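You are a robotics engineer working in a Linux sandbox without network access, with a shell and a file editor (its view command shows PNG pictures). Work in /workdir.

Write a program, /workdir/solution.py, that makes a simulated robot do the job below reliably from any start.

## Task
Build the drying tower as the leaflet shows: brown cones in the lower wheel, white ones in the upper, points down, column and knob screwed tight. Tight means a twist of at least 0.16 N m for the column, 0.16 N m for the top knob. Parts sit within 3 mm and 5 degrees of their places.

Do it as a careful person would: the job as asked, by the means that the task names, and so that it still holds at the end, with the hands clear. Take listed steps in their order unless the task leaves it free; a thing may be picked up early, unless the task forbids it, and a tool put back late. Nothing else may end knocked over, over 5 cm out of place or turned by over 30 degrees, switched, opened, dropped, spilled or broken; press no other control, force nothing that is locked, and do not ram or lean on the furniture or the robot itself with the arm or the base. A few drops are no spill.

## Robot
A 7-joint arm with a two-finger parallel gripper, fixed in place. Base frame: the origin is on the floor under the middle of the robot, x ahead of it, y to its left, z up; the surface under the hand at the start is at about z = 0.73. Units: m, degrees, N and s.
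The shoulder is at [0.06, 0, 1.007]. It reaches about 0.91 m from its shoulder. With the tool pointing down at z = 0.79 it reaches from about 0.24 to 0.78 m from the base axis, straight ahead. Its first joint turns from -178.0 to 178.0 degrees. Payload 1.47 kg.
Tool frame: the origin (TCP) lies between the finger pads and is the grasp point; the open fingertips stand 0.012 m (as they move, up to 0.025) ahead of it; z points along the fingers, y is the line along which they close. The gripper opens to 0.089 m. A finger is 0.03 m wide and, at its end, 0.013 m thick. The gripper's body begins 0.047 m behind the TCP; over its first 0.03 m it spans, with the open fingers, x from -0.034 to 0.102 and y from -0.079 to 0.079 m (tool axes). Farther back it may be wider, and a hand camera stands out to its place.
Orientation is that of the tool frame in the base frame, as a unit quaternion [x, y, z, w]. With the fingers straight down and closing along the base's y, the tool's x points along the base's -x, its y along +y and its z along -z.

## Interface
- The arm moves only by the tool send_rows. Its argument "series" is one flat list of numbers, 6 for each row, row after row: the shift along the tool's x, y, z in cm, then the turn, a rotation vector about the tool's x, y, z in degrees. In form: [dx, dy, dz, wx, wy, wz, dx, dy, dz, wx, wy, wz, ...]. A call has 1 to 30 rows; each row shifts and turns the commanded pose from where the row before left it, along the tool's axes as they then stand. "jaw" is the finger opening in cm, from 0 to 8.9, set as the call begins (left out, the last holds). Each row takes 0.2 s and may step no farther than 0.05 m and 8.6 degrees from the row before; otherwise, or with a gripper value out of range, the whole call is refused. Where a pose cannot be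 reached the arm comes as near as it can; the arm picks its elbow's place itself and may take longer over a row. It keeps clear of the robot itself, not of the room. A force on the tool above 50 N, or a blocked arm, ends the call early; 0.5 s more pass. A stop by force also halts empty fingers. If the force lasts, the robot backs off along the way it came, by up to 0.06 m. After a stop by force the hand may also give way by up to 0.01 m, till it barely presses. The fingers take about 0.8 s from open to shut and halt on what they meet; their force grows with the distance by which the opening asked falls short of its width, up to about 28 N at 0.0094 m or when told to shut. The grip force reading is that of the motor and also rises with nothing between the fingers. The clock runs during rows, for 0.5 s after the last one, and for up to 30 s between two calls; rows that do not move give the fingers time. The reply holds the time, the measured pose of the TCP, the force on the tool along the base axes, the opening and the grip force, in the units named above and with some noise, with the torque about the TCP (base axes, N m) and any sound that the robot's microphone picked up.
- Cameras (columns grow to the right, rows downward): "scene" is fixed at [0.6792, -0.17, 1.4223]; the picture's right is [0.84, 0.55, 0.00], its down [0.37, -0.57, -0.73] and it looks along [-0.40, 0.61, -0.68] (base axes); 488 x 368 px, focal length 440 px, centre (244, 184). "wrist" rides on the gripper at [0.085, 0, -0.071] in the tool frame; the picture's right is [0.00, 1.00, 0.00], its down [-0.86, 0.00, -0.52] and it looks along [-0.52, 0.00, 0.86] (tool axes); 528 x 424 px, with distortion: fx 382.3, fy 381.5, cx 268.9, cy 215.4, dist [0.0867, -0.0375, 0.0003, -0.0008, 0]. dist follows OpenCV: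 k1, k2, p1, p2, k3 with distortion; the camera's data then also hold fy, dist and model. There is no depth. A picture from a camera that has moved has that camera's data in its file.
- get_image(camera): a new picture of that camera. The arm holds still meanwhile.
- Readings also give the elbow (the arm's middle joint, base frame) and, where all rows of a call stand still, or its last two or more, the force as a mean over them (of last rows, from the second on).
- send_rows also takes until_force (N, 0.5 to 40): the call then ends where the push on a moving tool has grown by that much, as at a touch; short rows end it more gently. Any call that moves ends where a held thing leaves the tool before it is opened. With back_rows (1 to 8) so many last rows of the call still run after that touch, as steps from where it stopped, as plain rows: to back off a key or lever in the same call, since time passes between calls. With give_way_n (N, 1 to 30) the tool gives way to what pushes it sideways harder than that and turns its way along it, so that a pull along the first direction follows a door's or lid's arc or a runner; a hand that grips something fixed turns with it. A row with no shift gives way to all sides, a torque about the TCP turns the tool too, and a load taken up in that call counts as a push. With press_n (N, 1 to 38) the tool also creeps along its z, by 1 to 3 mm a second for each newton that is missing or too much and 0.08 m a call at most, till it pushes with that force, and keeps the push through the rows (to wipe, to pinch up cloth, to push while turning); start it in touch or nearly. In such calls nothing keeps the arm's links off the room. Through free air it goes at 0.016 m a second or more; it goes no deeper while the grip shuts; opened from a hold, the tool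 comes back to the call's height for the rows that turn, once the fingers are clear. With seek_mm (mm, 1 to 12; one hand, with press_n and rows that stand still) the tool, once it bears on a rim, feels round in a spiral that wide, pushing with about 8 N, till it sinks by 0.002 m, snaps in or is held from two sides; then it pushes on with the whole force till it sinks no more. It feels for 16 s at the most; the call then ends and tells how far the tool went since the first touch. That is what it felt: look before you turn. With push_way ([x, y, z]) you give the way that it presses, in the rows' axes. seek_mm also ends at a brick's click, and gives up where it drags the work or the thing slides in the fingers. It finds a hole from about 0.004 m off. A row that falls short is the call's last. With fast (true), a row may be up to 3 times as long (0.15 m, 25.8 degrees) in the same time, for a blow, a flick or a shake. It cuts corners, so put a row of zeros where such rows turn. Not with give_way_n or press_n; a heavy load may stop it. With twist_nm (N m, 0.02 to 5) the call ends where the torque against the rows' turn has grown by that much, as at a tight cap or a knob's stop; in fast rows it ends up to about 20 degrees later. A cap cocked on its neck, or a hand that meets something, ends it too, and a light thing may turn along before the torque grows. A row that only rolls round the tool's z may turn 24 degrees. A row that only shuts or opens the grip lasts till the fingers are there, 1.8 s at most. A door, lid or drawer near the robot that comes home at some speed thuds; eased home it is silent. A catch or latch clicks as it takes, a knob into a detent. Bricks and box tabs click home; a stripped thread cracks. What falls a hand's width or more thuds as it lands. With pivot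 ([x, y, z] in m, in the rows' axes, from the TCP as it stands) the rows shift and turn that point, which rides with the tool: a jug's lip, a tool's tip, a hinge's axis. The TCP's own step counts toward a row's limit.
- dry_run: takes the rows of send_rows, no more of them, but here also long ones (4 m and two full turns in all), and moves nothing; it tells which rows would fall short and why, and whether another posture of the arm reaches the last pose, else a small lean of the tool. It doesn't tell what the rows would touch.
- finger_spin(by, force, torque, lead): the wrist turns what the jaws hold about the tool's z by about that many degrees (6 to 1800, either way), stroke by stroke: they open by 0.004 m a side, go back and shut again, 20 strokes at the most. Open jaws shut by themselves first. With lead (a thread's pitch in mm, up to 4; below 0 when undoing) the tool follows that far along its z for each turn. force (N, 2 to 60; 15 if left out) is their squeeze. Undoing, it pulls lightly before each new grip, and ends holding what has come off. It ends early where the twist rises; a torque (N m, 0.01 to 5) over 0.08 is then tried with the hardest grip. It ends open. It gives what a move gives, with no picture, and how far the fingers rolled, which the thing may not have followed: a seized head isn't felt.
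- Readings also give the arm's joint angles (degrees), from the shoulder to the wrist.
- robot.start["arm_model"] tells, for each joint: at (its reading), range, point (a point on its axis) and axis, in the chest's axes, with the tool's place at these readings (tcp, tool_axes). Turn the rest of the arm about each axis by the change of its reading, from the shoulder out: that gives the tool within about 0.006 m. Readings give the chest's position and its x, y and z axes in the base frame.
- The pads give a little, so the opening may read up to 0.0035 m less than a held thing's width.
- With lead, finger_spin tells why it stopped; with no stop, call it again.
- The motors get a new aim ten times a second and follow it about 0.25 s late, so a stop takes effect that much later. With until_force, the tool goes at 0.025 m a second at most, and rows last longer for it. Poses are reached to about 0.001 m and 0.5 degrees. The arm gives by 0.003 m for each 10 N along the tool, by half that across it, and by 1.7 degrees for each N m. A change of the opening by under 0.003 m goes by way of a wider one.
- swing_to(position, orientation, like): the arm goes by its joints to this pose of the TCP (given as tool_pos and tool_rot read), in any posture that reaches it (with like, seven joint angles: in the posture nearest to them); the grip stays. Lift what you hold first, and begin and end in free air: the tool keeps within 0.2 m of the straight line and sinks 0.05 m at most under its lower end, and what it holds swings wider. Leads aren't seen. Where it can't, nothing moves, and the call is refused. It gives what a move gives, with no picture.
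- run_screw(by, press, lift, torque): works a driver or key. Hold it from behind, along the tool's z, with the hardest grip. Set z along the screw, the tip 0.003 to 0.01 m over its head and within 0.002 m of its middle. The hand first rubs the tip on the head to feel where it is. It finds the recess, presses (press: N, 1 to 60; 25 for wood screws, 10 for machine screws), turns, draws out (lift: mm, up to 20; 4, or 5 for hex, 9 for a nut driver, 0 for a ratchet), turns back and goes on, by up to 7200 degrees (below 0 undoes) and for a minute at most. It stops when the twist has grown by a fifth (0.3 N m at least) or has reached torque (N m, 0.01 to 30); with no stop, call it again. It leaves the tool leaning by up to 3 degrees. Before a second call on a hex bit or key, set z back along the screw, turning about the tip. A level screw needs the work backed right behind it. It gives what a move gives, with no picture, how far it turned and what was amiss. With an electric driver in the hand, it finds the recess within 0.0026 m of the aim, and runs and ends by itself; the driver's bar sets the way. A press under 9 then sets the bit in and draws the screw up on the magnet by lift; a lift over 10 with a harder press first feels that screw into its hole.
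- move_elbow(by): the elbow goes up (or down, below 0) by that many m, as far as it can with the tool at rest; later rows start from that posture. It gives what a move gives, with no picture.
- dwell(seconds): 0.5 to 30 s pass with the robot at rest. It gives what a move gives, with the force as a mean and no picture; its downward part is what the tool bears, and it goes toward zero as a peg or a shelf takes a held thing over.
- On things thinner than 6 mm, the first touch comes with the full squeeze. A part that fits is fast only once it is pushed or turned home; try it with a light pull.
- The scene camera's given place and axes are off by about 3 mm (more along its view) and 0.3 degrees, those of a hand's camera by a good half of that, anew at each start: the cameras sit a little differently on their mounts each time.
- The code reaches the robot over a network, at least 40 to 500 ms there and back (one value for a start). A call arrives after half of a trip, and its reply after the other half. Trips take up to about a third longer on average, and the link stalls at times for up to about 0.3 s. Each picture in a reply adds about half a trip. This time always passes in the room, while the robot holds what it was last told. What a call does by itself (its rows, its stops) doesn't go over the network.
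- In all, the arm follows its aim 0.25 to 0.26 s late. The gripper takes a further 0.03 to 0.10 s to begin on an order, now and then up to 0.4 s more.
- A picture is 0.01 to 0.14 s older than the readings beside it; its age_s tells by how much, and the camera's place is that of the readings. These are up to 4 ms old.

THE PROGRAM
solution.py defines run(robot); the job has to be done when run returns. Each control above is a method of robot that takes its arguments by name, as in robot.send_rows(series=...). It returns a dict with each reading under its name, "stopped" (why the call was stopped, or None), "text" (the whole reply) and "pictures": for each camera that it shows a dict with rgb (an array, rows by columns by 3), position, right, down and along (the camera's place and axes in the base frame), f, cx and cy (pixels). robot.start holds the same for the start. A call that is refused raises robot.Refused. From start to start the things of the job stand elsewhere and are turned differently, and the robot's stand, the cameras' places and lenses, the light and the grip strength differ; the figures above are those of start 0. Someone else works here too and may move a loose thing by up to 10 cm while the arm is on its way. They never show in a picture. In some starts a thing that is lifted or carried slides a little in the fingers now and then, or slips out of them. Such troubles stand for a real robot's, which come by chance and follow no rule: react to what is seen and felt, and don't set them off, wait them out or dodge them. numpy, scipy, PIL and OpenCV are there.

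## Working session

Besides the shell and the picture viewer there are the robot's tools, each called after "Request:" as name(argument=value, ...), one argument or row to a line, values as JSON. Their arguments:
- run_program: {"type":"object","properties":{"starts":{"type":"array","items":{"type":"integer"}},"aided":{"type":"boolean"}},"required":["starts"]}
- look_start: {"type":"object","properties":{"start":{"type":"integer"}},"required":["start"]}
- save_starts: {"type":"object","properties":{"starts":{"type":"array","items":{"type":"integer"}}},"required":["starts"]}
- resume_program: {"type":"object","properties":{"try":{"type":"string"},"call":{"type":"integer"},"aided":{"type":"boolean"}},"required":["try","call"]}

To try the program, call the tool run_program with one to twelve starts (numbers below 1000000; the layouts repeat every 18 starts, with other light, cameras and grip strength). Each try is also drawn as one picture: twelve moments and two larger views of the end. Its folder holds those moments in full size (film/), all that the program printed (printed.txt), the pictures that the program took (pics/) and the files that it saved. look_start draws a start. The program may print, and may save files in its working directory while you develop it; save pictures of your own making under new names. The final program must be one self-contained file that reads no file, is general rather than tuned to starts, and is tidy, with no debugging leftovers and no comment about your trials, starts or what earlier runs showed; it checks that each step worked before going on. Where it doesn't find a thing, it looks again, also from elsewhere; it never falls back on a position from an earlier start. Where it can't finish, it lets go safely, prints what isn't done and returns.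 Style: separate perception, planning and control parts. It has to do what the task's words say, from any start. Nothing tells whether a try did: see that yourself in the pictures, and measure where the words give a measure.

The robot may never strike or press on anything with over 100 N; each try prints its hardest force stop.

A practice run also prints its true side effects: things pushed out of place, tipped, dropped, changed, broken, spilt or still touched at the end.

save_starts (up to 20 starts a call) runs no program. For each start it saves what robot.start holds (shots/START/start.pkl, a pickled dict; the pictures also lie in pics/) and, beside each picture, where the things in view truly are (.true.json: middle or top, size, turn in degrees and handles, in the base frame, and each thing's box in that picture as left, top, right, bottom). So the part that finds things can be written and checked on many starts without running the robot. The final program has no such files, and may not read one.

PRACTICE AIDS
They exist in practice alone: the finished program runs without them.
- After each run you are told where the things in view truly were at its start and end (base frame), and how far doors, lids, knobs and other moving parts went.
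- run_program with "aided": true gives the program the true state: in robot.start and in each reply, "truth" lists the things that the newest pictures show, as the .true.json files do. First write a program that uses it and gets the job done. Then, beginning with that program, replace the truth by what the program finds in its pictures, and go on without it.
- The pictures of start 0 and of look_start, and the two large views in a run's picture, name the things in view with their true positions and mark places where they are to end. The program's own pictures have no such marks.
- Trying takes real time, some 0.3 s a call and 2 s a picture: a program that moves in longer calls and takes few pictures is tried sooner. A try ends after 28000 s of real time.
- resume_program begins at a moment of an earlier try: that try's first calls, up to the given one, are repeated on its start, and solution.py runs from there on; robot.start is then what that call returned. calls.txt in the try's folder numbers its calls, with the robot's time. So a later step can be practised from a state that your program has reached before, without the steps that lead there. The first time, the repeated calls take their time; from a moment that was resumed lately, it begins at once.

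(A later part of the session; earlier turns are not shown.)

```bash
cd /workdir && cat tmp/t0.py; ls runs/048_start305/pics | head -8; cat runs/048_start305/pics/010_wrist.json; cat dev/debug.py | head -120
```

```text
exec(open('/workdir/tmp/t1.py').read())
import pickle
SH={s.name:s for s in(FOOT,WHEEL,COLUMN,KNOB,BROWN,WHITE,BLOCK)}
def up(p): return p and Pose(np.array(p[0]),Rotation.from_quat(p[1]))
def ub(b): return b and Body(SH[b[0]],up(b[1]))
class Look:
    def __init__(s,l,f):
        s.__dict__.update(l); s.f=f; s.tool=up(l['tool']); s.held=ub(l['held']); s.loose=[ub(b) for b in l['loose']]
        s.tower=l['tower'] and Tower(np.array(l['tower'][0]),l['tower'][1],l['tower'][2])
    def view(s): return View(load(s.f[:-4]),np.array(s.mount),s.tool,s.opening)
    @property
    def bodies(s): return (s.tower.bodies if s.tower else [])+s.loose
def looks(run):
    L=pickle.load(open(f'/workdir/runs/{run}/looks.pkl','rb')); fs=sorted(glob.glob(f'/workdir/runs/{run}/pics/*_wrist.png'),key=lambda f:int(f.split('/')[-1].split('_')[0]))[1:]
    assert len(L)==len(fs),(len(L),len(fs))
    return [Look(l,f) for l,f in zip(L,fs)]
000_scene.json
000_scene.png
000_wrist.json
000_wrist.png
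005_wrist.json
005_wrist.png
007_wrist.json
007_wrist.png


# ---- development harness ----
import pickle, time, traceback, sys
np.set_printoptions(precision=1, suppress=True, linewidth=200)
LOGF = open('dev.log', 'w')
def log(*a):
    print(*a, file=LOGF); LOGF.flush()
def pk(p): return None if p is None else (p.position.tolist(), p.rotation.as_quat().tolist())
def bk(b): return None if b is None else (b.shape.name, pk(b.pose))
class Spy:
    def __init__(s, robot):
        s.r = robot; s.start = robot.start; s.Refused = robot.Refused; s.truth = robot.start.get('truth'); s.n = 0; s.t = 0; s.last = robot.start
    def __getattr__(s, name):
        def f(**k):
            s.n += 1
            r = getattr(s.r, name)(**k)
            if r.get('truth'): s.truth = r['truth']
            if name == 'send_rows' and abs(r['joint angles'][2]) > 45: log(f'    #{s.n} ELBOW J={np.round(r["joint angles"]).astype(int).tolist()} z={r["elbow"][2]} tool z={r["tool_pos"][2]}')
            if 'time_s' in r: s.t = r['time_s']; s.last = r
            if name not in ('get_image', 'dry_run', 'move_elbow') and ((r.get('stopped') and 'changed by as much' not in r['stopped']) or 'heard' in r['text'] or 'out of reach' in r['text'] or name == 'finger_spin' or 'press_n' in k):
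                extra = [l for l in r['text'].split('\n')[11:] if not l.startswith(('joints allow', 'chest'))]
                log(f'    #{s.n} {name} p={r["tool_pos"]} F={r["force"]} o={r["opening"]} J={np.round(r["joint angles"]).astype(int).tolist()}', str(extra)[:(150 if 'seek_mm' not in k else 190)])
            return r
        return f
NAMES = {'foot': 'tower foot', 'wheel': 'cone wheel', 'knob': 'top knob'}
def truth_err(body):
    if body is None: return ''
    T = [t for t in (SPY.truth or []) if t['name'] == NAMES.get(body.shape.name, body.shape.name)]
    if not T: return ''
    c = body.point(body.shape.height / 2); t = min(T, key=lambda t: np.linalg.norm(np.array(t['centre']) - c))
    s = f"err {(c - t['centre']) * 1e3} lean {body.pose.lean:.1f}/{t['tilt']}"
    if body.shape is WHEEL: s += f" yaw {wrap(body.pose.yaw - t['yaw'], 72):.1f}"
    return s
def wrap_fn(name, after):
    f = globals()[name]
    def g(*a, **k):
        r = f(*a, **k); after(r, *a); return r
    globals()[name] = g
def where(p): return f'({reach_of(p):.2f}@{azimuth(p):.0f} z{(p[2] - TABLE) * 1e3:.0f})'
def brief(x):
    if isinstance(x, Flip): return f'{brief(x.body)} by {type(x.up).__name__} {brief(x.up.aim)} bank {x.up.aim.bank:.0f} down {brief(x.down.aim)} bank {x.down.bank}'
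    if isinstance(x, Grasp): x = x.aim
    if isinstance(x, Aim): return f'r={reach_of(x.position):.3f} roll={x.roll:.0f} pitch={x.pitch:.0f}'
    if isinstance(x, Body): return f'{x.shape.name}{where(x.middle)} lean {x.pose.lean:.0f}'
    if isinstance(x, Step): return x.shape.name
    if isinstance(x, Turned): return x.name
    if isinstance(x, np.ndarray): return where(x)
    if isinstance(x, (tuple, list)) and x and isinstance(x[0], Seat): return f'{len(x)} seats lean {x[0].pose.lean:.0f}'
    return ''
LOOKS = []
def run(robot):
    global SPY
    SPY = Spy(robot); B = Builder(SPY); quiet = [0]
    look = Arm.look
    def look2(s):
        v = look(s)
        T = B.scene.tower
        LOOKS.append(dict(n=SPY.n, tag=[f.name for f in traceback.extract_stack()[:-1] if f.name in Builder.__dict__][-3:], tool=pk(s.tool), opening=s.opening, mount=s.mount.tolist(), truth=SPY.truth,
                          held=bk(B.held), loose=[bk(b) for b in B.scene.loose], tower=T and (T.position.tolist(), T.holes, T.yaws), tint=B.scene.tint))
        pickle.dump(LOOKS, open('looks.pkl', 'wb'))
        return v
    Arm.look = look2
    def traced(name):
        f = getattr(Builder, name)
        def g(s, *a, **k):
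            log(f'#{SPY.n} t={SPY.t} cpu={time.process_time():.0f} {name} {" ".join(map(brief, a))} J={np.round(s.arm.joints).astype(int).tolist()}')
            return f(s, *a, **k)
        setattr(Builder, name, g)
    for n in ('survey', 'calibrate', 'take', 'mount', 'set_down', 'lay_down', 'push', 'screw', 'look_for', 'check_cones', 'flip', 'recover', 'withdraw'): traced(n)
    sv = Scene.survey
    def sv2(s, views, untouched):
        quiet[0] += 1; r = sv(s, views, untouched); quiet[0] -= 1
        log('  surveyed', r, len(views), ' '.join(f'{b.shape.name[:5]}{where(b.position)}' + (f'lean{b.pose.lean:.0f}' if b.pose.lean > 1 else '') for b in s.loose + s.bodies[:1] if b.shape not in CONES or b.pose.lean > 1), 'missing', [m.name for m in s.missing]); return r
    Scene.survey = sv2
    wrap_fn('locate', lambda r, views, body, *a: quiet[0] or log(f'  locate {body.shape.name} share {r[1]:.2f} moved {(r[0].position - body.position) * 1e3} {wrap(r[0].pose.yaw - body.pose.yaw, 72):.1f}', truth_err(r[0])))
    wrap_fn('held_pose', lambda r, view, held, *a: log(f'  held {held.shape.name} at {r.position * 1e3} ' + ('same' if np.allclose(r.position, held.position) else f'MOVED {(r.position - held.position) * 1e3} turn {(r.pose.rotation * held.pose.rotation.inv()).as_rotvec(degrees=True)}') + f' o={SPY.last["opening"]}', truth_err(Body(held.shape, view.tool * r.pose))))
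    wrap_fn('seated_pose', lambda r, views, body, *a: log(f'  seated {body.shape.name} share {r[1]:.2f} dz {(r[0].position - body.position)[2] * 1e3:.1f} lean {r[0].pose.lean:.1f}', truth_err(body)))
    wrap_fn('follow_tower', lambda r, views, t, *a: quiet[0] or log(f'  tower share {r[1]:.2f} moved {(r[0].position - t.position) * 1e3} {np.subtract(r[0].yaws, t.yaws)}', truth_err(r[0].disc)))
    wrap_fn('find_fallen', lambda r, *a: log(f'  fallen {brief(r[0])} share {r[1]:.2f}', truth_err(r[0])))
    wrap_fn('hints', lambda r, *a: log(f'  hints cpu={time.process_time():.0f}', ' '.join(map(brief, r))))
    wrap_fn('in_place', lambda r, *a: r or log('  NOT IN PLACE'))
    low = Builder.lower
    def low2(s, *a, **k):
        r = low(s, *a, **k); log(f'  lowered high={r * 1e3:.1f} {brief(s.arm.aim)} off {(s.arm.tool.position - s.arm.commanded.position) * 1e3}'); return r
    Builder.lower = low2
    init = Setback.__init__
    def init2(s, *a): log(f'#{SPY.n} !!! SETBACK', *a); init(s, *a)
    Setback.__init__ = init2
    if 'sabotage' in globals(): sabotage(B)
    try:
        r = B.build(); B.withdraw(); print('RESULT', r or 'built')
    except Exception:
        log(traceback.format_exc()); print('CRASH', traceback.format_exc()[-300:])
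    log(f'END #{SPY.n} t={SPY.t} done={B.scene.tower and B.scene.tower.done} cpu={time.process_time():.0f}')cat: runs/048_start305/pics/010_wrist.json: No such file or directory
```

```bash
cd /workdir && sed -n 1,345p src/p3_map.py
```

```text
def tints(view):
    """Redness, blueness and lightness of each pixel, as logarithms."""
    red, green, blue = np.moveaxis(np.log(view.image + 4), 2, 0)
    return red - green, blue - green, (red + green + blue) / 3


def table_tint(views):
    """Redness and blueness of the bare table: the commonest warm tint in the pictures."""
    red, blue, light = np.concatenate([np.reshape(tints(v), (3, -1))[:, ::7] for v in views], axis=1)
    warm = (red - blue > 0.15) & (light > np.median(light) - 0.2)
    tint = np.median(red[warm]), np.median(blue[warm])
    for _ in range(3):
        near = warm & (np.hypot(red - tint[0], blue - tint[1]) < 0.1)
        tint = np.median(red[near]), np.median(blue[near])
    return tint


def above(value, limit, softness):
    return np.clip(0.5 + (value - limit) / (2 * softness), 0, 1)


def disc_kernel(radius):
    return cv2.getStructuringElement(cv2.MORPH_ELLIPSE, (2 * int(np.clip(radius, 1, 80)) + 1,) * 2)


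def broad(mask, radius, rim):
    """The parts of a mask that can hold a disc of this radius, with a rim around them; in pixels."""
    core = cv2.distanceTransform(mask.astype(np.uint8), cv2.DIST_L2, 5) > radius
    return cv2.distanceTransform((~core).astype(np.uint8), cv2.DIST_L2, 5) < radius + rim


def local_mean(value, weight, default, size=91):
    """The weighted mean around each pixel; it tends to the default where there is little weight."""
    return (cv2.blur(value * weight, (size, size)) + 0.05 * default) / (cv2.blur(weight, (size, size)) + 0.05)


def materials(view, tint):
    """How much each pixel looks like each material. The view keeps this for the tint asked last."""
    if tint not in view.materials:
        view.materials = {tint: classify(view, tint)}
    return view.materials[tint]


def classify(view, tint):
    """Judges the material of each pixel against the table around it."""
    red, blue, light = tints(view)
    glare = (view.image[..., 0] > 248) & (blue < tint[1] + 0.14)
    yellowness = (tint[1] - blue) * glare
    glare &= broad(glare, 7, 10)
    red, blue = (red - tint[0]) * ~glare, (blue - tint[1]) * ~glare
    wooden = above(-np.hypot(red / 0.08, blue / 0.1), -1.2, 0.3) * view.clear
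    light = light - np.average(light, weights=wooden + 1e-3)
    for size in (301, 151, 91):
        light = light - local_mean(light, wooden, 0.0, size)
        wooden *= above(light, -0.25, 0.1)
    wooden *= ~glare
    red, blue = (value - np.clip(local_mean(value, wooden, 0.0), -0.05, 0.05) * ~glare for value in (red, blue))
    wooden = above(-np.hypot(red / 0.08, blue / 0.1), -1, 0.3)
    colourless = above(red, -0.27, 0.04) * above(-blue, -0.48, 0.05)
    neutral = above(blue - red, 0.17, 0.07) * colourless
    found = {
        "table": wooden * above(light, -0.75, 0.15),
        "blue": above(blue, 0.5, 0.06),
        "green": above(-red, 0.25, 0.04) * above(-blue, -0.3, 0.06),
        "black": neutral * above(-light, 0.62, 0.15),
        "pale": neutral * above(light, -0.62, 0.15),
        "white": above(blue - red, 0.1, 0.06) * colourless,
        "dark wood": above(red, 0.02, 0.03) * above(-light, 0.4, 0.1),
        "brown": above(np.maximum(red - blue + 0.25 * np.clip(light, -0.8, 0), 2.8 * yellowness), 0.19, 0.05),
    }
    return {name: (value * view.clear).astype(np.float32) for name, value in found.items()}


def table_reaches(views, angle):
    """Whether the views show bare table in this direction from the robot."""
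    points = at_height(SHOULDER, TABLE) + np.outer(np.arange(0.4, 0.9, 0.01), heading(angle))
    tint = table_tint(views)
    return np.max([sample(materials(view, tint)["table"], view.project(points)) for view in views], axis=0).sum() > 5


class TableMap:
    """Several views of the table, merged on a level grid around the robot."""

    CELL, SPAN, VIEW_SPAN = 0.003, 0.95, 0.45

    def __init__(self, views, tint):
        self.views = views
        self.materials = [materials(view, tint) for view in views]
        eyes = np.array([view.eye[:2] for view in views])
        low = np.maximum(eyes.min(axis=0) - self.VIEW_SPAN, SHOULDER - self.SPAN)
        high = np.minimum(eyes.max(axis=0) + self.VIEW_SPAN, SHOULDER + self.SPAN)
        self.cells = np.stack(np.meshgrid(*(np.arange(a, b, self.CELL) for a, b in zip(low, high))), axis=-1)
        self.pixels = {}

    def index(self, points):
        """Row and column of the cells under these points."""
        cell = np.round((points[..., :2] - self.cells[0, 0]) / self.CELL).astype(int)
        cell = np.clip(cell, 0, np.array(self.cells.shape[1::-1]) - 1)
        return cell[..., 1], cell[..., 0]

    def layers(self, material, height):
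        """For each view: the material and the visibility on a plane this high over the table."""
        if height not in self.pixels:
            plane = np.dstack([self.cells, np.full(self.cells.shape[:2], TABLE + height)])
            self.pixels[height] = [view.project(plane).astype(np.float32) for view in self.views]
        return [(sample(found[material], pixels), sample(view.clear, pixels))
                for view, found, pixels in zip(self.views, self.materials, self.pixels[height])]

    def share(self, material, height, kernel):
        """The material's share under the kernel at each cell; it fades where little was seen."""
        amount, seen = np.sum(self.layers(material, height), axis=0)
        kernel = kernel.astype(np.float32) / kernel.sum()
        return cv2.filter2D(amount, -1, kernel) / np.maximum(cv2.filter2D(seen, -1, kernel), 0.7)

    def stencil(self, radius):
        ticks = np.arange(-int(radius / self.CELL), int(radius / self.CELL) + 1) * self.CELL
        return np.meshgrid(ticks, ticks)

    def ring(self, material, height, inner, outer):
        distance = np.hypot(*self.stencil(outer))
        return self.share(material, height, (distance >= inner) & (distance <= outer))

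    def peaks(self, score, least, apart):
        """Places on the table where the score peaks, the best first."""
        score, places = score.copy(), []
        while score.max() > least and len(places) < 8:
            row, column = np.unravel_index(score.argmax(), score.shape)
            places.append((at_height(self.cells[row, column], TABLE), float(score.max())))
            cv2.circle(score, (int(column), int(row)), int(apart / self.CELL), 0, -1)
        return places

    def candidates(self, shape, lift=0.0):
        """Places where the colours suggest that this part stands upright, this high over the table."""
        if shape is FOOT:
            score = self.ring("green", 0.01, 0.025, 0.07) - self.ring("green", 0.01, 0.073, 0.085)
        elif shape is WHEEL:
            score = self.ring("blue", lift + DISC, 0.022, 0.06) - self.ring("blue", lift + DISC, 0.066, 0.075)
        elif shape is KNOB:
            score = self.ring("black", 0.015, 0, 0.015) * self.ring("table", 0.0, 0.027, 0.04) ** 2
        else:
            metal = self.ring("pale", lift + 0.062, 0, 0.012) + self.ring("pale", lift + 0.107, 0, 0.005)
            around = sum(self.ring(material, lift + 0.062, 0.022, 0.04) for material in ("table", "blue", "green"))
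            score = metal / 2 * np.minimum(around, 1) ** 2
        return self.peaks(score, 0.2, max(shape.radius, 0.02))

    def block(self):
        """The pose in which the carrying block best covers the dark wood, and how well."""
        wood, seen = np.sum(self.layers("dark wood", BLOCK.height), axis=0)
        rough = self.ring("dark wood", BLOCK.height, 0, 0.07) * self.ring("table", 0.0, 0.11, 0.14)
        best = (None, 0.0)
        x, y = self.stencil(BLOCK.radius + 0.02)
        for place, _ in self.peaks(rough, 0.1, 0.12):
            row, column = self.index(place)
            size = len(x) // 2 + 25
            window = np.s_[max(row - size, 0):row + size, max(column - size, 0):column + size]
            for yaw in range(0, 180, 3):
                along, across = (np.abs(x * h[0] + y * h[1]) for h in (heading(yaw), heading(yaw + 90)))
                beyond = np.maximum(along - BLOCK.half[0], across - BLOCK.half[1])
                kernel = (beyond < 0) * 1.0 - ((beyond > 0.003) & (beyond < 0.02))
                score = cv2.filter2D((wood / np.maximum(seen, 1))[window], -1, kernel / (beyond < 0).sum())
                if score.max() > best[1]:
                    cell = self.cells[window][np.unravel_index(score.argmax(), score.shape)]
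                    best = (Pose(at_height(cell, TABLE), about_z(yaw)), float(score.max()))
        return best

    def bare(self):
        """The cells where some view shows the table, and the cells that any view shows."""
        table, seen = np.max(self.layers("table", 0.0), axis=0)
        return cv2.medianBlur((table > 0.5).astype(np.uint8), 5) > 0, seen > 0.5


def colour_share(views, tint, cone, others):
    """How much of the cone's visible flank has its colour."""
    values = []
    for view in views:
        points = cone.pose.apply(np.outer(np.linspace(0.1, 0.85, 16) * cone.shape.height, UP))
        points = points[in_sight(view, points, others)]
        if len(points):
            colour = materials(view, tint)["brown" if cone.shape is BROWN else "white"]
            values += list(sample(colour, view.project(points)))
    return float(np.mean(values)) if len(values) >= 4 else 0.0


def spin_to_holes(views, wheel, others=()):
    """The wheel turned so that its holes, open or filled, match the spots of other colour in the pictures."""
    trials = [wheel.spun(angle) for angle in range(0, int(HOLE_STEP), 3)]
    middles = np.array([trial.pose.apply(WHEEL_HOLES) for trial in trials]).reshape(-1, 3)
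    oddness, count = np.zeros(len(trials)), np.zeros(len(trials))
    for view in views:
        seen = in_sight(view, middles, others).reshape(len(trials), -1)
        colours = np.log(sample(view.image, view.project(middles)) + 4).reshape(*seen.shape, 3)
        if seen.any():
            change = colours - np.median(colours[seen], axis=0)
            darker, warmer = -change.mean(axis=-1), change[..., 0] - change[..., 2]
            oddness += (np.minimum(np.maximum(darker, warmer), 0.6) * seen).sum(axis=1)
            count += seen.sum(axis=1)
    return trials[int(np.argmax(oddness / (count + 1)))]


def ends_swapped(views, knob, others):
    """Whether the knob's bore, a dark spot amid one end, shows where this pose has its top."""
    darkness = []
    for height in (-0.0005, KNOB.height + 0.0005):
        points = knob.pose.apply(np.vstack([circle(0.0015, height, 6), circle(0.007, height, 6)]))
        lights = [np.log(sample(view.image, view.project(points)).sum(axis=1) + 12) for view in views
                  if in_sight(view, points, [knob, *others]).all()
                  and abs(unit(view.eye - points[0]) @ knob.pose.axis) > 0.3]
        darkness.append(np.mean([np.median(light[6:]) - light[:6].mean() for light in lights] or [0.2]))
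    return darkness[1] > darkness[0]


def hub_missing(views, wheel, others):
    """Whether the views show the disc's blue where this pose has the top of the wheel's grey hub."""
    blueness = []
    for ring in (circle(0.011, WHEEL.height + 0.0005, 12), circle(0.035, DISC + 0.0005, 12)):
        points = wheel.pose.apply(ring)
        colours = np.log(np.vstack([sample(view.image, view.project(points))[in_sight(view, points, [wheel, *others])]
                                    for view in views]) + 4)
        blueness.append(np.median(colours[:, 2] - colours[:, 0]) if len(colours) > 5 else 0.0)
    return blueness[0] > max(blueness[1] - 0.3, 0.3)


def turned_over(wheel):
    """The wheel with its disc in the same place, and its hub on the other side."""
    return Body.along(WHEEL, wheel.point(DISC - WHEEL.height / 2), -wheel.pose.axis)


def slide_along(views, body, others):
    """The body moved along its axis to where the views confirm most of its edges."""
    trials = [Body(body.shape, body.pose.shifted(body.pose.axis * body.shape.height * share))
              for share in np.linspace(-0.4, 0.4, 23)]
    return max(trials, key=lambda trial: fit(views, trial, SLIDE * 0.05, others, reaches=(2,))[1])


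def locate(views, body, others=(), extent=0.8):
    """Finds a body near its pose. Returns it and the share of its edges that were confirmed."""
    body = search(views, body, SLIDE, extent, others)
    if body.shape is WHEEL:
        body = spin_to_holes(views, fit(views, body, SLIDE, others)[0], others)
    body, share = fit(views, body, SLIDE_AND_SPIN if body.shape in (WHEEL, BLOCK) else SLIDE, others)
    upside_down = body.shape is KNOB and body.pose.lean < 4 and ends_swapped(views, body, others)
    return body, 0.0 if upside_down else share


def besides(bodies, body):
    return [other for other in bodies if other is not body]


def follow_tower(views, tower, others, extent=0.4):
    """The tower as the views show it near its last place, and the share of its top's edges confirmed."""
    others = [*others, *(body for body in tower.bodies if body not in tower.top)]
    top = Body(Group(tower.top), tower.disc.pose)
    trials = [search(views, top, ways, size, others) for ways, size in ((SLIDE_AND_SPIN[2:], 0.6), (SLIDE, extent))]
    top, share = max((fit(views, trial, SLIDE_AND_SPIN, others) for trial in trials), key=lambda result: result[1])
    if tower.disc.shape is WHEEL:
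        spun = spin_to_holes(views, top, others)
        if abs(wrap(spun.pose.yaw - top.pose.yaw, HOLE_STEP)) > 3:
            rivals = [(top, share), *(fit(views, spun.spun(k * HOLE_STEP), SLIDE_AND_SPIN, others) for k in range(5))]
            doubts = [np.sqrt(abs(wrap(rival.pose.yaw - top.pose.yaw))) / 80 for rival, _ in rivals]
            top, share = rivals[np.argmax(np.array([share for _, share in rivals]) - doubts)]
        tower = tower.turned(tower.level, top.pose.yaw)
    if level_distance(top.position, tower.position) > 0.0015:
        tower = replace(tower, position=at_height(top.position, TABLE))
    return tower, share


def held_pose(view, held, others):
    """The held body in the tool frame: as it was, unless the picture clearly shows it elsewhere.

    It may have slid up or down, or swung about the pads if it is held aslant.
    A slide shows too little on a cone, and on the knob unless it is a long one.
    """
    body, pad = Body(held.shape, view.tool * held.pose), view.tool.apply(0.017 * UP)
    if held.shape is WHEEL:
        seen, _ = fit([view], body, SLIDE_AND_SPIN * [[0.1], [0.1], [1.0]], others, reaches=(9, 6, 4, 2))
        turn = seen.pose.yaw - body.pose.yaw
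        held, body = held.spun(turn), body.spun(turn)
    slide, swing = np.append(UP, np.zeros(3)), np.append(np.zeros(3), view.tool.rotation.apply([0.0, 1.0, 0.0]))
    _, before = fit([view], body, np.array([0.0002 * slide]), others, pad, (2,))
    if held.shape not in CONES:
        body = search([view], body, np.array([0.01 * slide]), 1.0, others)
    ways = [slide * (0.0002 if held.shape in CONES else 0.003), swing * (0.002 if held.pose.lean > 165 else 0.03)]
    body, share = fit([view], body, np.array(ways), others, pad)
    seen = Body(held.shape, view.tool.inverse() * body.pose)
    telling = held.shape is not KNOB or np.linalg.norm(seen.position - held.position) > 0.0035
    return seen if telling and share > max(before + 0.06, 0.3) else held


def seated_pose(views, body, others):
    """A mounted body as the views show it: it may ride high or lean.

    A cone's height shows too little to search for, and its lean only from several sides.
    """
    if body.shape not in CONES:
        body = search(views, body, ANY_WAY[[2]], 1.2, others)
    elif len(views) > 1:
        body = search(views, body, ANY_WAY[3:5], 0.5, others)
    return fit(views, body, ANY_WAY[2:5] * 0.3, others)


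def in_place(views, body, bodies):
    """Whether the views show a mounted body upright and all the way down. A cone must not lean on its hole's rim."""
    seen, share = seated_pose(views, body, besides(bodies, body))
    upright = seen.pose.lean < (2.6 if body.shape in CONES else 5.0)
    return share > 0.35 and abs(seen.position[2] - body.position[2]) < 0.0035 and upright


def find_upright(table, shape, count, others):
    """Up to so many parts of this shape that stand on the table clear of the others, surest first."""
    found = []
    for place, colour in table.candidates(shape) if count else []:
        if all(other.distance(place + 0.002 * UP) > shape.radius - 0.008 for other in others):
            body, edges = locate(table.views, Body(shape, Pose(place)), others)
            if colour * edges > 0.2:
                found.append((colour * edges, body))
    best = []
    for _, body in sorted(found, key=lambda item: -item[0]):
        if all(level_distance(body.position, other.position) > 1.5 * shape.radius for other in best):
            best.append(body)
    return best[:count]


def find_cones(views, tint, poses, others):
    """The cones that stand in any of these poses, the surest first."""
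    found = []
    for pose in poses:
        around = [*others, *(Body(WHITE, other) for other in poses if other is not pose)]
        share, shape = max(((colour_share(views, tint, Body(shape, pose), around), shape) for shape in CONES),
                           key=lambda option: option[0])
        found.append((share, Body(shape, pose)))
    return [cone for share, cone in sorted(found, key=lambda option: -option[0]) if share > 0.45]


def find_tower(table, tower):
    """The tower, at its last place or elsewhere on the table; None if it is not found."""
    lift = tower.disc.position[2] - TABLE if tower else 0.0
    trials = [replace(tower, position=place) if tower else Tower(place)
              for place, _ in table.candidates(tower.disc.shape if tower else FOOT, lift)[:3]]
    best = (0.3, None)
    for trial in [tower] * bool(tower) + trials:
        trial, share = follow_tower(table.views, trial, [], 0.8)
        if share > best[0] + 0.1:
            best = (share, trial)
```

```bash
cd /workdir && sed -n 346,680p src/p3_map.py
```

```text
    return best[1]


MATERIALS = {WHEEL: "blue", COLUMN: "pale", KNOB: "black", BROWN: "brown", WHITE: "pale"}


def depth_map(view, bodies):
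    """For each pixel, the distance to the nearest of the bodies; far where there is none."""
    depth = np.full(view.clear.shape, 9.0, np.float32)
    for body in bodies:
        points = body.pose.apply(body.shape.skin)
        points = points[sample(np.ones_like(depth), view.project(points)) > 0.99]
        if len(points):
            distances, own = np.linalg.norm(points - view.eye, axis=1), np.full_like(depth, 9.0)
            np.minimum.at(own, tuple(view.project(points).astype(int).T[::-1]), distances)
            depth = np.minimum(depth, cv2.erode(own, disc_kernel(0.005 * view.focal[0] / np.median(distances))))
    return depth


class Cloud:
    """The evidence for a part's material in each cell of the space around a place.

    A view speaks for a cell or against it, unless a known body hides the cell
    or the material shows there anyway: on a known body, or on something too large.
    """

    HEIGHT = 0.23

    def __init__(self, views, tint, shape, bodies, place, span, cell):
        self.shape, self.cell = shape, cell
        self.corner = at_height(place - span, TABLE - cell / 2)
        ticks = [np.arange(0, size, cell) for size in (2 * span, 2 * span, self.HEIGHT)]
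        self.cells = self.corner + np.stack(np.meshgrid(*ticks, indexing="ij"), axis=-1)
        alike = [body for body in bodies if MATERIALS.get(body.shape) == MATERIALS[shape]]
        votes, voters = np.zeros((2, *self.cells.shape[:3]), np.float32)
        for view in views:
            found, depths = materials(view, tint), depth_map(view, bodies)
            scale = view.focal[0] / np.linalg.norm(view.eye - place)
            size = (shape.radius + 0.005) * scale
            foreign = broad((cv2.blur(found["table"], (3, 3)) < 0.5) & (depths > 5), 1.2 * size, 0.5 * size)
            telling = view.clear * (depth_map(view, alike) > 5) * ~foreign
            material = cv2.morphologyEx(found[MATERIALS[shape]], cv2.MORPH_CLOSE, disc_kernel(0.003 * scale))
            for k, layer in enumerate(self.cells):
                pixels, distances = view.project(layer), np.linalg.norm(layer - view.eye, axis=-1)
                seen = sample(telling, pixels) * (distances < sample(depths, pixels) + 0.006)
                votes[k] += seen * (sample(material, pixels) - 0.6) / 0.4
                voters[k] += seen
        evidence = votes / (np.maximum(voters, 3) + 1)
        self.evidence = np.pad(evidence[1:-1, 1:-1, 1:-1], 1, constant_values=-0.5)
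        self.gaps = self.cells[..., 2] - TABLE
        for body in bodies:
            low, high = (self.index(body.middle + k * (body.shape.radius + 0.05)) for k in (-1, 1))
            box = tuple(slice(a, b + 1) for a, b in zip(low, high))
            self.gaps[box] = np.minimum(self.gaps[box], body.distance(self.cells[box]))
        self.evidence[self.gaps < 0] = -1
        self.evidence[self.gaps > max(shape.height, 2 * shape.radius)] = -1

    def index(self, points):
        cell = np.round((points - self.corner) / self.cell).astype(int)
        return tuple(np.moveaxis(np.clip(cell, 0, np.array(self.cells.shape[:3]) - 1), -1, 0))

    def support(self, middles, axes, doubt=1.0):
        """The mean evidence inside the part, less if it hovers, for poses given by its middle and its axis.

        The doubt is the weight of the evidence against it.
        """
        skin = self.shape.skin[::len(self.shape.skin) // 50 + 1]
        core = (skin - self.shape.height / 2 * UP) * [0.7, 0.7, 0.9]
        across = unit(np.cross(axes, [0.6, 0.8, 1e-3]))
        cells = self.index(middles[..., None, :] + core @ np.stack([across, np.cross(axes, across), axes], axis=-2))
        evidence, hovering = self.evidence[cells], np.maximum(self.gaps[cells].min(axis=-1) - 0.008, 0)
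        return np.maximum(evidence, doubt * evidence).mean(axis=-1) - 20 * doubt * hovering

    def guesses(self, count):
        """Unlike poses in which the part holds the most evidence, each with that evidence; the best first."""
        dice = np.random.default_rng(0)
        smooth = gaussian_filter(np.maximum(self.evidence, 0), self.shape.radius / self.cell / 2)
        tops = smooth == maximum_filter(smooth, 3)
        middles = np.repeat(self.cells[tops][np.argsort(-smooth[tops])[:70]], 3, axis=0)
        choices = unit(dice.normal(size=(len(middles), 300, 3)))
        rows = np.arange(len(middles))
        axes = choices[rows, [self.support(middle, ways, 0.0).argmax() for middle, ways in zip(middles, choices)]]
        for size, doubt in zip(np.geomspace(1.0, 0.1, 16), np.linspace(0, 1, 16) ** 2):
            steps = dice.normal(size=(len(rows), 40, 7)) * size * (np.arange(40) > 0)[:, None]
            trial_middles = (middles[:, None] + steps[..., :1] * axes[:, None] * self.shape.height / 4
                             + 0.003 * steps[..., 1:4])
            trial_axes = unit(axes[:, None] + 0.12 * steps[..., 4:])
            values = self.support(trial_middles, trial_axes, doubt)
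            middles, axes = (trials[rows, values.argmax(axis=1)] for trials in (trial_middles, trial_axes))
        found = []
        for value, middle, axis in sorted(zip(values.max(axis=1), middles, axes), key=lambda item: -item[0]):
            if all(np.linalg.norm(middle - other.middle) > 0.02 or abs(axis @ other.pose.axis) < 0.97
                   for _, other in found):
                found.append((float(value), Body.along(self.shape, middle, axis)))
        return found[:count]


def settled(body):
    """The body set straight if it nearly stands on an end, and on the table if it nearly touches it."""
    if not 4 < body.pose.lean < 176:
        turn = np.cross(body.pose.axis, np.sign(body.pose.axis[2]) * UP)
        body = Body(body.shape, nudged(body.pose, np.append(np.zeros(3), turn), body.middle))
    gap = body.pose.apply(body.shape.skin)[:, 2].min() - TABLE
    return Body(body.shape, body.pose.shifted(-gap * UP)) if gap < 0.0035 else body


def is_new(body, known):
    """Whether a body is not one of the known ones seen anew."""
    if body.shape is WHEEL:
        return all(np.linalg.norm(other.middle - body.middle) > 0.036 for other in known if other.shape is WHEEL)
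    return all(other.distance(body.middle) > -0.001 for other in known)


def rough_poses(views, tint, shape, bodies, place, span):
    """Rough poses of a part within this span of a place, each with its evidence.

    A wheel is broad, and a standing column mirrors the table: these are sought on the map.
    """
    found, table = [], TableMap(views, tint)
    if shape is not WHEEL:
        found = Cloud(views, tint, shape, bodies, place, span, 0.0015 + span / 110).guesses(5)
    for lift in {WHEEL: (0.0, 0.015, 0.035, 0.06, 0.09, 0.125), COLUMN: (0.0, 0.03, 0.045, 0.065)}.get(shape, ()):
        found += [(evidence, Body(shape, Pose(spot + lift * UP)))
                  for spot, evidence in table.candidates(shape, lift)[:3] if level_distance(spot, place) < 1.4 * span]
    return [(evidence, body) for evidence, body in found if evidence > 0.11 and is_new(body, bodies)]


def wheel_on_edge(views, tint, place, others):
    """A wheel that is stood on its edge near a place, and moved until its disc covers most of the unexplained blue."""
    gains = [((materials(view, tint)["blue"] - 0.5) * view.clear * (depth_map(view, others) > 5))[::3, ::3]
             for view in views]
    rims = np.vstack([circle(WHEEL.radius, height, 20) for height in (0.0, DISC)])

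    def posed(values):
        axis = unit(heading(22.5 * values[0]) + 0.3 * values[1] * UP)
        return Body.along(WHEEL, at_height(place, TABLE + WHEEL.radius) + 0.02 * values[2:], axis)

    def loss(values):
        points = posed(values).pose.apply(rims)
        hulls = (cv2.convexHull((view.project(points) / 3).astype(np.int32)) for view in views)
        return -sum(gain[cv2.fillConvexPoly(np.zeros(gain.shape, np.uint8), hull, 1) > 0].sum()
                    for gain, hull in zip(gains, hulls))

    simplices = (np.eye(6, 5) + [turn, 0, 0, 0, 0] for turn in (0, 2, 4, 6))
    results = (minimize(loss, simplex[-1], method="Nelder-Mead", options={"initial_simplex": simplex, "maxfev": 300})
               for simplex in simplices)
    return posed(min(results, key=lambda result: result.fun).x)


def variants(body):
    """The poses that are easily taken for this rough one."""
    shape, axis = body.shape, body.pose.axis
    if shape is KNOB:
        return [Body.along(shape, body.middle, way) for way in (UP, *map(heading, range(0, 180, 30)))]
    if body.pose.lean == 0:
        return [body]
    if shape is WHEEL:
        return [body, turned_over(body)]
    found = [body]
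    if abs(axis[2]) < 0.4 and body.middle[2] < TABLE + 0.03:
        found.append(Body.along(shape, at_height(body.middle, TABLE + 0.85 * shape.radius), heading(bearing(axis))))
    if abs(axis[2]) > 0.95 and body.middle[2] < TABLE + 0.08:
        found.append(Body(shape, Pose(at_height(body.middle, TABLE))))
    return found + [other.flipped() for other in found]


def refine(views, body, others):
    """Fits a part to the views from a rough pose. Returns it and how sure that is: two views have to confirm it."""
    shape = body.shape
    reaches = {WHEEL: (16, 12, 8, 6, 4), COLUMN: (9, 6, 4)}.get(shape, (6, 4))
    body, _ = fit(views, body, ANY_WAY * 0.5, others, body.middle, reaches)
    if shape is WHEEL and hub_missing(views, body, others):
        body, _ = fit(views, turned_over(body), ANY_WAY * 0.5, others, body.middle, reaches)
    elif shape is WHEEL:
        body = spin_to_holes(views, body, others)
    elif shape is not KNOB:
        body = slide_along(views, body, others)
    elif ends_swapped(views, body, others):
        body = body.flipped()
    body, share = fit(views, body, ANY_WAY * 0.5, others, body.middle)
    singly = sorted(fit([view], body, SLIDE * 0.01, others, reaches=(2,))[1] for view in views)
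    return body, min(share, 1.2 * singly[-2]) * is_new(body, others)


def find_fallen(views, tint, guess, bodies):
    """The part near where it is guessed to be, in any pose, from close views; and how sure that is."""
    seeds = [guess, *(body for _, body in rough_poses(views, tint, guess.shape, bodies, guess.middle, 0.11))]
    if guess.shape is WHEEL:
        seeds.append(wheel_on_edge(views, tint, guess.middle, bodies))
    best = max((refine(views, body, bodies) for seed in seeds for body in variants(seed)), key=lambda result: result[1])
    if guess.shape in CONES:
        best = max(best, refine(views, best[0].flipped(), bodies), key=lambda result: result[1])
    return settled(best[0]), best[1]


def hints(views, scene, shape, centres):
    """Rough poses around the centres in which views from above suggest a missing part, the likeliest first."""
    slots = [slot for slot in scene.slots if shape in CONES and is_new(Body(shape, slot), scene.bodies)]
    found = [(1.0, cone) for cone in find_cones(views, scene.tint, slots, scene.bodies) if cone.shape is shape]
    for centre in centres:
        nearest = sorted(views, key=lambda view: level_distance(view.eye, centre))[:5]
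        found += rough_poses(nearest, scene.tint, shape, scene.bodies, at_height(centre, TABLE + 0.05), 0.28)
    guesses = []
    for _, body in sorted(found, key=lambda guess: -guess[0]):
        apart = all(level_distance(body.middle, other.middle) > 0.05 for other in guesses)
        if apart and scene.surroundings.admits(body):
            guesses.append(body)
    return guesses[:3]


class Surroundings:
    """What the table map tells beyond the known bodies: free room, the front edge, tall things."""

    TALL, LEAN = 0.28, 0.35

    def __init__(self, table, bodies):
        self.table = table
        bare, seen = table.bare()
        floor = np.dstack([table.cells, np.full(bare.shape, TABLE + 0.008)])
        known = np.zeros_like(bare)
        for body in bodies:
            near = np.abs(table.cells - body.position[:2]).max(axis=-1) < body.shape.radius + 0.01
            known[near] |= np.minimum(body.distance(floor[near]), body.distance(floor[near] + 0.012 * UP)) < 0.008
        self.room = cv2.distanceTransform((bare | known).astype(np.uint8), cv2.DIST_L2, 5) * table.CELL
        unknown = cv2.morphologyEx((seen & ~bare & ~known).astype(np.uint8), cv2.MORPH_OPEN, np.ones((11, 11)))
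        self.foreign = cv2.dilate(unknown, disc_kernel(2)) > 0
        radii = np.arange(0.15, table.SPAN, 0.01)
        rays = at_height(SHOULDER, TABLE) + circle(1.0, 0.0, 480)[:, None] * radii[:, None]
        inside = np.all((rays[..., :2] > table.cells[0, 0]) & (rays[..., :2] < table.cells[-1, -1]), axis=-1)
        past_edge = np.cumsum((bare | known)[table.index(rays)] & inside, axis=1) > 2
        tall = past_edge & inside & (unknown[table.index(rays)] > 0)
        points = []
        for height in np.arange(0.0, self.TALL, 0.02):
            solid = (tall & np.roll(tall, int(height * self.LEAN / 0.01), axis=1)).astype(np.uint8)
            points.append(rays[solid > cv2.erode(solid, np.ones((3, 3)))] + height * UP)
        self.tall = np.vstack(points)

    def admits(self, body):
        """Whether a body lies over the table within the arm's reach, and is not just the edge of something else."""
        edge = body.shape in CONES and self.foreign[self.table.index(body.middle)]
        over_table = self.room_at(body.middle + circle(0.08, 0.0, 12)).max() > 0.01
        return reach_of(body.middle) < 0.85 and over_table and not edge

    def room_at(self, points):
        """How far the table reaches around these points, apart from the known bodies on it."""
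        return self.room[self.table.index(points)]


class Scene:
    """What is known of the table: the tower, the loose parts, the block and the surroundings."""

    def __init__(self):
        self.tower, self.loose, self.tint, self.surroundings = None, [], None, None

    @property
    def bodies(self):
        return (self.tower.bodies if self.tower else []) + self.loose

    @property
    def missing(self):
        """The shapes of the parts that are neither mounted nor found, in the leaflet's order."""
        shapes = [step.shape for step in STEPS[self.tower.done if self.tower else 0:]]
        for body in self.loose:
            if body.shape in shapes:
                shapes.remove(body.shape)
        return shapes

    @property
    def slots(self):
        return [block.pose * Pose(slot) for block in self.loose if block.shape is BLOCK for slot in BLOCK_SLOTS]

    def add(self, body):
        """Takes note of a part if one like it is missing, and tells so. A cone in a slot gets that slot's pose."""
        for slot in self.slots if body.shape in CONES and body.pose.lean < 10 else []:
            if level_distance(slot.position, body.position) < 0.005 and body.position[2] < slot.position[2] + 0.012:
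                body = Body(body.shape, slot)
        new = body.shape in self.missing and is_new(body, self.loose)
        if new:
            self.loose.append(body)
        return new

    def remove(self, body):
        """Forgets a loose part, or a cone in the uppermost wheel."""
        if body in self.loose:
            self.loose.remove(body)
        else:
            self.tower = self.tower.without(body)

    def stands_ready(self, body):
        """Whether a loose part stands as the kit has it: a cone in a slot, any other upright on the table."""
        in_slot = any(np.allclose(slot.position, body.position, atol=0.004) for slot in self.slots)
        return body.pose.lean < 4 and (in_slot if body.shape in CONES else body.position[2] < TABLE + 0.004)

    def follow_block(self, table):
        """Finds the carrying block, and moves the cones in its slots along with it. Returns block and cones."""
        pose, score = table.block()
        kept = [body for body in self.loose if body.shape is BLOCK]
        kept += [body for body in self.loose if body.shape in CONES and self.stands_ready(body)]
        if score < 0.4:
            return kept
        block, _ = locate(table.views, Body(BLOCK, pose))
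        if not kept:
            self.loose.append(block)
            return [block]
        shift = block.spun(180 * (abs(wrap(block.pose.yaw - kept[0].pose.yaw)) > 90)).pose * kept[0].pose.inverse()
        for body in kept:
            body.pose = shift * body.pose
        return kept

    def survey(self, views, untouched):
        """Updates the scene from views from above, and tells whether they show the tower.

        Parts that are still where they were are kept. While the kit is untouched, all parts stand upright.
        """
        self.tint = table_tint(views)
        table = TableMap(views, self.tint)
        tower = find_tower(table, self.tower)
        self.tower = tower or self.tower
        kept = self.follow_block(table)
        for body in [body for body in self.loose if body not in kept]:
            seen, share = locate(views, body, besides(self.bodies, body), 0.4)
            if share > 0.4:
                kept.append(seen)
        self.loose = kept
        if untouched:
            for cone in find_cones(views, self.tint, self.slots, kept[:1]):
                self.add(cone)
            for shape in (WHEEL, KNOB, COLUMN):
                for body in find_upright(table, shape, self.missing.count(shape), self.bodies):
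                    self.add(body)
        self.surroundings = Surroundings(table, self.bodies)
        return bool(tower)
```

```bash
cd /workdir && cat tmp/t1.py; cat src/p2_see.py; ls runs/048_start305/pics/*_wrist.png | xargs -n1 basename | tr '\n' ' '; cat runs/048_start305/pics/005_wrist.json
```

```text
import sys,time; sys.path.insert(0,'/workdir/tmp')
from data import *
from PIL import Image
for p in ('p1_kit','p2_see','p3_map','p4_plan'): exec(open(f'/workdir/src/{p}.py').read())
np.set_printoptions(precision=1,suppress=True,linewidth=200)
CAM=Pose(np.array([.085,0,-.071]),Rotation.from_matrix(np.column_stack([[0,1,0],[-.8566,0,-.516],[-.516,0,.8566]])))
def view(f,o):
    c=load(f); v=View(c); return View(c,tool=v.given*CAM.inverse(),opening=o)
def draw(v,bodies,others=(),size=60,s=4,centre=None):
    b=bodies[0]; u=v.project(b.point(b.shape.height/2)) if centre is None else np.array(centre); x0,y0=np.round(u).astype(int)-size
    M=np.float32([[s,0,-x0*s+(s-1)/2],[0,s,-y0*s+(s-1)/2]])
    im=cv2.warpAffine((255*(v.image/255)**.7).astype(np.uint8),M,(2*size*s,2*size*s),flags=cv2.INTER_CUBIC)
    for b in bodies:
        o=Outline(v,b,others,2)
        if len(o.local)==0: continue
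        off,w=o.peaks()
        for p,d,k in zip(o.pixels,off,w):
            q=((p-[x0,y0])*s+(s-1)/2).round().astype(int); cv2.circle(im,tuple(map(int,q)),1,(0,255,0) if abs(d)<1 and k>.5 else (255,0,0),-1)
    return im
def sheet(ims,cols,out='/workdir/tmp/m.png'):
    h=max(i.shape[0] for i in ims); w=max(i.shape[1] for i in ims)
    W=np.zeros((h*((len(ims)+cols-1)//cols),w*cols,3),np.uint8)
    for k,i in enumerate(ims): W[k//cols*h:k//cols*h+i.shape[0],k%cols*w:k%cols*w+i.shape[1]]=i
    Image.fromarray(W).save(out)
S13=[18,19,21,23,25,27,28,31,32,33,34,35]
def run13(s,mount=np.zeros(6)):
    j=json.load(open(f'/workdir/runs/013_start{s}/log.json')); fs=sorted(glob.glob(f'/workdir/runs/013_start{s}/pics/*_wrist.png'))[1:]
    V={}
    for f,l in zip(fs,j['log']): V.setdefault(l['tag'],[]).append(View(load(f[:-4]),mount,Pose(np.array(l['pos']),Rotation.from_quat(l['rot'])),l['opening']))
    return V,j['K']
def tb(t,sh,z=.73): return Body(sh,Pose(at_height(t['centre'],z),about_z(t['yaw'])))


# ======================================================================================
# Perception
# ======================================================================================

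class View:
    """One picture with its camera. The mount is the camera's offset from its given pose."""

    def __init__(self, picture, mount=np.zeros(6), tool=None, opening=None):
        self.image = cv2.GaussianBlur(np.asarray(picture["rgb"], np.float32), (0, 0), 0.7)
        self.focal = np.array([picture["f"], picture.get("fy", picture["f"])])
        self.centre = np.array([picture["cx"], picture["cy"]])
        self.distortion = picture.get("dist", [0.0] * 5)
        axes = np.column_stack([picture["right"], picture["down"], picture["along"]])
        self.given = Pose(np.array(picture["position"], float), Rotation.from_matrix(axes))
        self.tool, self.materials = tool, {}
        self.remount(mount)
        self.clear = np.zeros(self.image.shape[:2], np.float32)
        self.clear[3:-3, 3:-3] = 1
        if tool is not None:
            for box in finger_boxes(opening):
                corners = self.project(tool.apply(list(itertools.product(*box))))
                hull = cv2.convexHull(np.round(corners).astype(np.int32))
                cv2.fillConvexPoly(self.clear, hull, 0)
                cv2.polylines(self.clear, [hull], True, 0, 7 if mount.any() else 25)

    def remount(self, mount):
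        pose = self.given * Pose(mount[:3], Rotation.from_rotvec(mount[3:]))
        self.eye, self.axes = pose.position, pose.rotation.as_matrix()

    def project(self, points):
        local = (points - self.eye) @ self.axes
        depth = np.maximum(local[..., 2], 1e-3)
        x, y = local[..., 0] / depth, local[..., 1] / depth
        k1, k2, p1, p2, k3 = self.distortion
        r2 = np.minimum(x * x + y * y, 1.5)
        gain = 1 + r2 * (k1 + r2 * (k2 + r2 * k3))
        bent = np.stack([x * gain + 2 * p1 * x * y + p2 * (r2 + 2 * x * x),
                         y * gain + 2 * p2 * x * y + p1 * (r2 + 2 * y * y)], axis=-1)
        return bent * self.focal + self.centre


def sample(image, pixels):
    """Values of an image at pixel positions (any shape, ending in 2); zero outside it."""
    pixels = np.clip(pixels, -1e4, 1e4).astype(np.float32)
    grid = pixels.reshape(len(pixels), -1, 2)
    return cv2.remap(image, grid, None, cv2.INTER_LINEAR).reshape(pixels.shape[:-1] + image.shape[2:])


def in_sight(view, points, bodies):
    """Which points neither the fingers nor any of the bodies hide."""
    free = sample(view.clear, view.project(points)) > 0.99
    rays = unit(view.eye - points)
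    along = points[:, None] + rays[:, None] * np.arange(0.002, 0.2, 0.003)[:, None]
    for body in bodies:
        middle = body.point(body.shape.height / 2) - points
        near = np.linalg.norm(np.cross(middle, rays), axis=1) < np.hypot(body.shape.radius, body.shape.height / 2)
        near &= free
        if near.any():
            free[near] = body.distance(along[near]).min(axis=1) > -0.0002
    return free


class Outline:
    """The visible edges of a body in one view, with the picture's contrast across each."""

    STEP = 0.5

    def __init__(self, view, body, others, reach):
        self.view = view
        local, tangents = body.shape.edges(body.pose.inverse().apply(view.eye))
        points = body.pose.apply(local)
        keep = in_sight(view, points, [body, *others])
        self.local, points = local[keep], points[keep]
        self.pixels = view.project(points)
        self.offsets = np.arange(-reach - 1, reach + 1.01, self.STEP)
        if not keep.any():
            self.normals, self.contrast = self.pixels, np.zeros((0, len(self.offsets)))
            return
        along = unit(view.project(points + 1e-4 * body.pose.rotation.apply(tangents[keep])) - self.pixels)
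        self.normals = along[:, ::-1] * [1, -1]
        line = self.pixels[:, None] + self.normals[:, None] * self.offsets[:, None]
        colours = sum(sample(view.image, line + k * along[:, None]) for k in (-1, 0, 1)) / 3
        if body.shape is BROWN and body.pose.lean > 20:
            # On the table a brown cone stands out less than its shadow, so only the hue counts.
            light = colours.mean(axis=2, keepdims=True)
            colours = 128 + 450 * (colours - light) / (light + 20)
        slope = np.linalg.norm(np.gradient(colours, self.STEP, axis=1), axis=2)
        self.contrast = slope / (colours.mean(axis=(1, 2))[:, None] + 30) * (sample(view.clear, line) > 0.99)

    def moved(self, pose):
        """How far each edge point moves across its edge, in pixels, if the body has this pose."""
        return ((self.view.project(pose.apply(self.local)) - self.pixels) * self.normals).sum(axis=1)

    def agreement(self, moves):
        """Summed contrast for each column of edge movements."""
        scaled = self.contrast / (self.contrast.max(axis=1, keepdims=True) + 0.04)
        index = np.round((moves - self.offsets[0]) / self.STEP).astype(int)
        return np.take_along_axis(scaled, np.clip(index, 0, len(self.offsets) - 1), axis=1).sum(axis=0)

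    def peaks(self):
        """Offset of the likeliest edge from each point, and how much that edge counts."""
        left, middle, right = self.contrast[:, :-2], self.contrast[:, 1:-1], self.contrast[:, 2:]
        nearness = np.exp(-(self.offsets[1:-1] / self.offsets[-1]) ** 2)
        merit = middle * nearness * (middle > left) * (middle >= right) * (left > 0) * (right > 0)
        rows, best = np.arange(len(merit)), merit.argmax(axis=1)
        a, b, c = left[rows, best], middle[rows, best], right[rows, best]
        offset = self.offsets[1:-1][best] + self.STEP * np.clip((c - a) / (4 * b - 2 * a - 2 * c + 1e-9), -1, 1)
        return offset, (merit[rows, best] > 0) * b ** 2 / (b ** 2 + 0.04 ** 2)


def nudged(pose, change, pivot):
    """The pose shifted by change[:3] and turned by the rotation vector change[3:] about the pivot."""
    turn = Rotation.from_rotvec(change[3:])
    return Pose(pivot + turn.apply(pose.position - pivot) + change[:3], turn * pose.rotation)


SLIDE = np.diag([0.01, 0.01, 0, 0, 0, 0])[:2]
SLIDE_AND_SPIN = np.diag([0.01, 0.01, 0, 0, 0, 0.3])[[0, 1, 5]]
ANY_WAY = np.diag([0.01, 0.01, 0.01, 0.2, 0.2, 0.2])


def search(views, body, ways, extent, others=(), pivot=None, reach=24):
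    """The best match of the body's edges on a grid of changes: each way, times -extent to extent."""
    pivot = body.position if pivot is None else pivot
    grid = np.array(list(itertools.product(np.linspace(-extent, extent, 41), repeat=len(ways))))
    total = np.zeros(len(grid))
    for view in views:
        outline = Outline(view, body, others, reach)
        if len(outline.local):
            rates = np.column_stack([outline.moved(nudged(body.pose, 0.01 * way, pivot)) / 0.01 for way in ways])
            total += outline.agreement(rates @ grid.T)
    best = grid[np.argmax(total - 1e-3 * np.abs(grid).sum(axis=1))]
    return replace(body, pose=nudged(body.pose, best @ ways, pivot))


def fit(views, body, ways, others=(), pivot=None, reaches=(4, 3, 2, 2)):
    """Fits the body to the edges near its outline. Each way is a change of pose of likely size.

    Returns the fitted body and the share of its visible edges that the pictures confirm.
    """
    pivot = body.position if pivot is None else pivot
    start, amounts, share = body.pose, np.zeros(len(ways)), 0.0
    for reach in reaches:
        outlines = [o for o in (Outline(v, body, others, reach) for v in views) if len(o.local)]
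        if sum(len(o.local) for o in outlines) < 12:
            return body, 0.0
        offsets, weights = map(np.concatenate, zip(*(o.peaks() for o in outlines)))
        trials = [nudged(start, (amounts + 0.01 * e) @ ways, pivot) for e in np.eye(len(ways))]
        rates = np.column_stack([np.concatenate([o.moved(p) for o in outlines]) / 0.01 for p in trials])
        step = np.zeros(len(ways))
        for _ in range(6):
            trust = weights / (1 + ((rates @ step - offsets) / (0.35 * reach)) ** 2) ** 2
            step = np.linalg.solve(rates.T @ (trust[:, None] * rates) + np.eye(len(ways)),
                                   rates.T @ (trust * offsets) - amounts)
        amounts += step
        body = replace(body, pose=nudged(start, amounts @ ways, pivot))
        share = float(np.mean(weights * (np.abs(rates @ step - offsets) < 1.0)))
    return body, share


def calibrate(sightings):
    """The hand camera's offset from its given pose, from views of upright bodies on the table.

    Each sighting is a body and the views that show it. The offset is zero if too few edges were found.
    """
    marks = []
    for number, (body, views) in enumerate(sightings):
        for view in views:
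            single = search([view], body, SLIDE, 1.2, reach=32)
            single, share = fit([view], single, ANY_WAY[[0, 1, 2, 5]])
            outline = Outline(view, single, (), 2)
            if share > 0.35 and len(outline.local) > 60:
                offsets, weights = outline.peaks()
                marks.append((number, view, single.pose.rotation.apply(outline.local), outline.normals,
                              outline.pixels + outline.normals * offsets[:, None], np.sqrt(weights)))
    if len(marks) < 4:
        return np.zeros(6)
    scale = np.array([0.003] * 3 + [0.004] * 3)

    def misfit(values):
        errors = [values[:6]]
        for number, view, points, normals, pixels, weights in marks:
            view.remount(values[:6] * scale)
            place = sightings[number][0].position + 0.003 * np.append(values[6 + 2 * number:][:2], 0)
            errors.append(((view.project(points + place) - pixels) * normals).sum(axis=1) * weights)
        return np.concatenate(errors)

    return least_squares(misfit, np.zeros(6 + 2 * len(sightings)), loss="soft_l1", f_scale=0.5).x[:6] * scale
000_wrist.png 005_wrist.png 007_wrist.png 009_wrist.png 012_wrist.png 023_wrist.png 030_wrist.png 037_wrist.png 044_wrist.png 051_wrist.png 055_wrist.png 065_wrist.png 074_wrist.png 084_wrist.png 087_wrist.png 107_wrist.png 109_wrist.png 111_wrist.png 114_wrist.png 119_wrist.png 124_wrist.png 128_wrist.png 135_wrist.png 140_wrist.png 142_wrist.png 144_wrist.png 147_wrist.png 151_wrist.png 154_wrist.png 158_wrist.png 164_wrist.png 167_wrist.png 169_wrist.png 173_wrist.png 175_wrist.png 180_wrist.png 182_wrist.png 184_wrist.png 194_wrist.png 203_wrist.png 211_wrist.png 220_wrist.png 226_wrist.png 229_wrist.png 233_wrist.png 242_wrist.png 244_wrist.png 246_wrist.png 250_wrist.png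 255_wrist.png 258_wrist.png 271_wrist.png 287_wrist.png 290_wrist.png 296_wrist.png 313_wrist.png 318_wrist.png 321_wrist.png 326_wrist.png 332_wrist.png 336_wrist.png 339_wrist.png 346_wrist.png 352_wrist.png 357_wrist.png 360_wrist.png 368_wrist.png 373_wrist.png 379_wrist.png 382_wrist.png 387_wrist.png 392_wrist.png 397_wrist.png 400_wrist.png 405_wrist.png 410_wrist.png 416_wrist.png 420_wrist.png 423_wrist.png 425_wrist.png 428_wrist.png 431_wrist.png 435_wrist.png 441_wrist.png 445_wrist.png 448_wrist.png 453_wrist.png 474_wrist.png 478_wrist.png 481_wrist.png 488_wrist.png 494_wrist.png 499_wrist.png 502_wrist.png 509_wrist.png 514_wrist.png 519_wrist.png 522_wrist.png 529_wrist.png 535_wrist.png 540_wrist.png 543_wrist.png 551_wrist.png 556_wrist.png 561_wrist.png 564_wrist.png 573_wrist.png 578_wrist.png 584_wrist.png 588_wrist.png 594_wrist.png 602_wrist.png {"position": [0.5078, 0.3292, 1.3055], "right": [0.594, -0.8044, -0.0001], "down": [-0.8044, -0.594, 0.0016], "along": [-0.0013, -0.0009, -1.0], "f": 382.3, "cx": 268.9, "cy": 215.4, "fy": 381.5, "dist": [0.0867, -0.0375, 0.0003, -0.0008, 0], "model": "radial", "age_s": 0.04}
```

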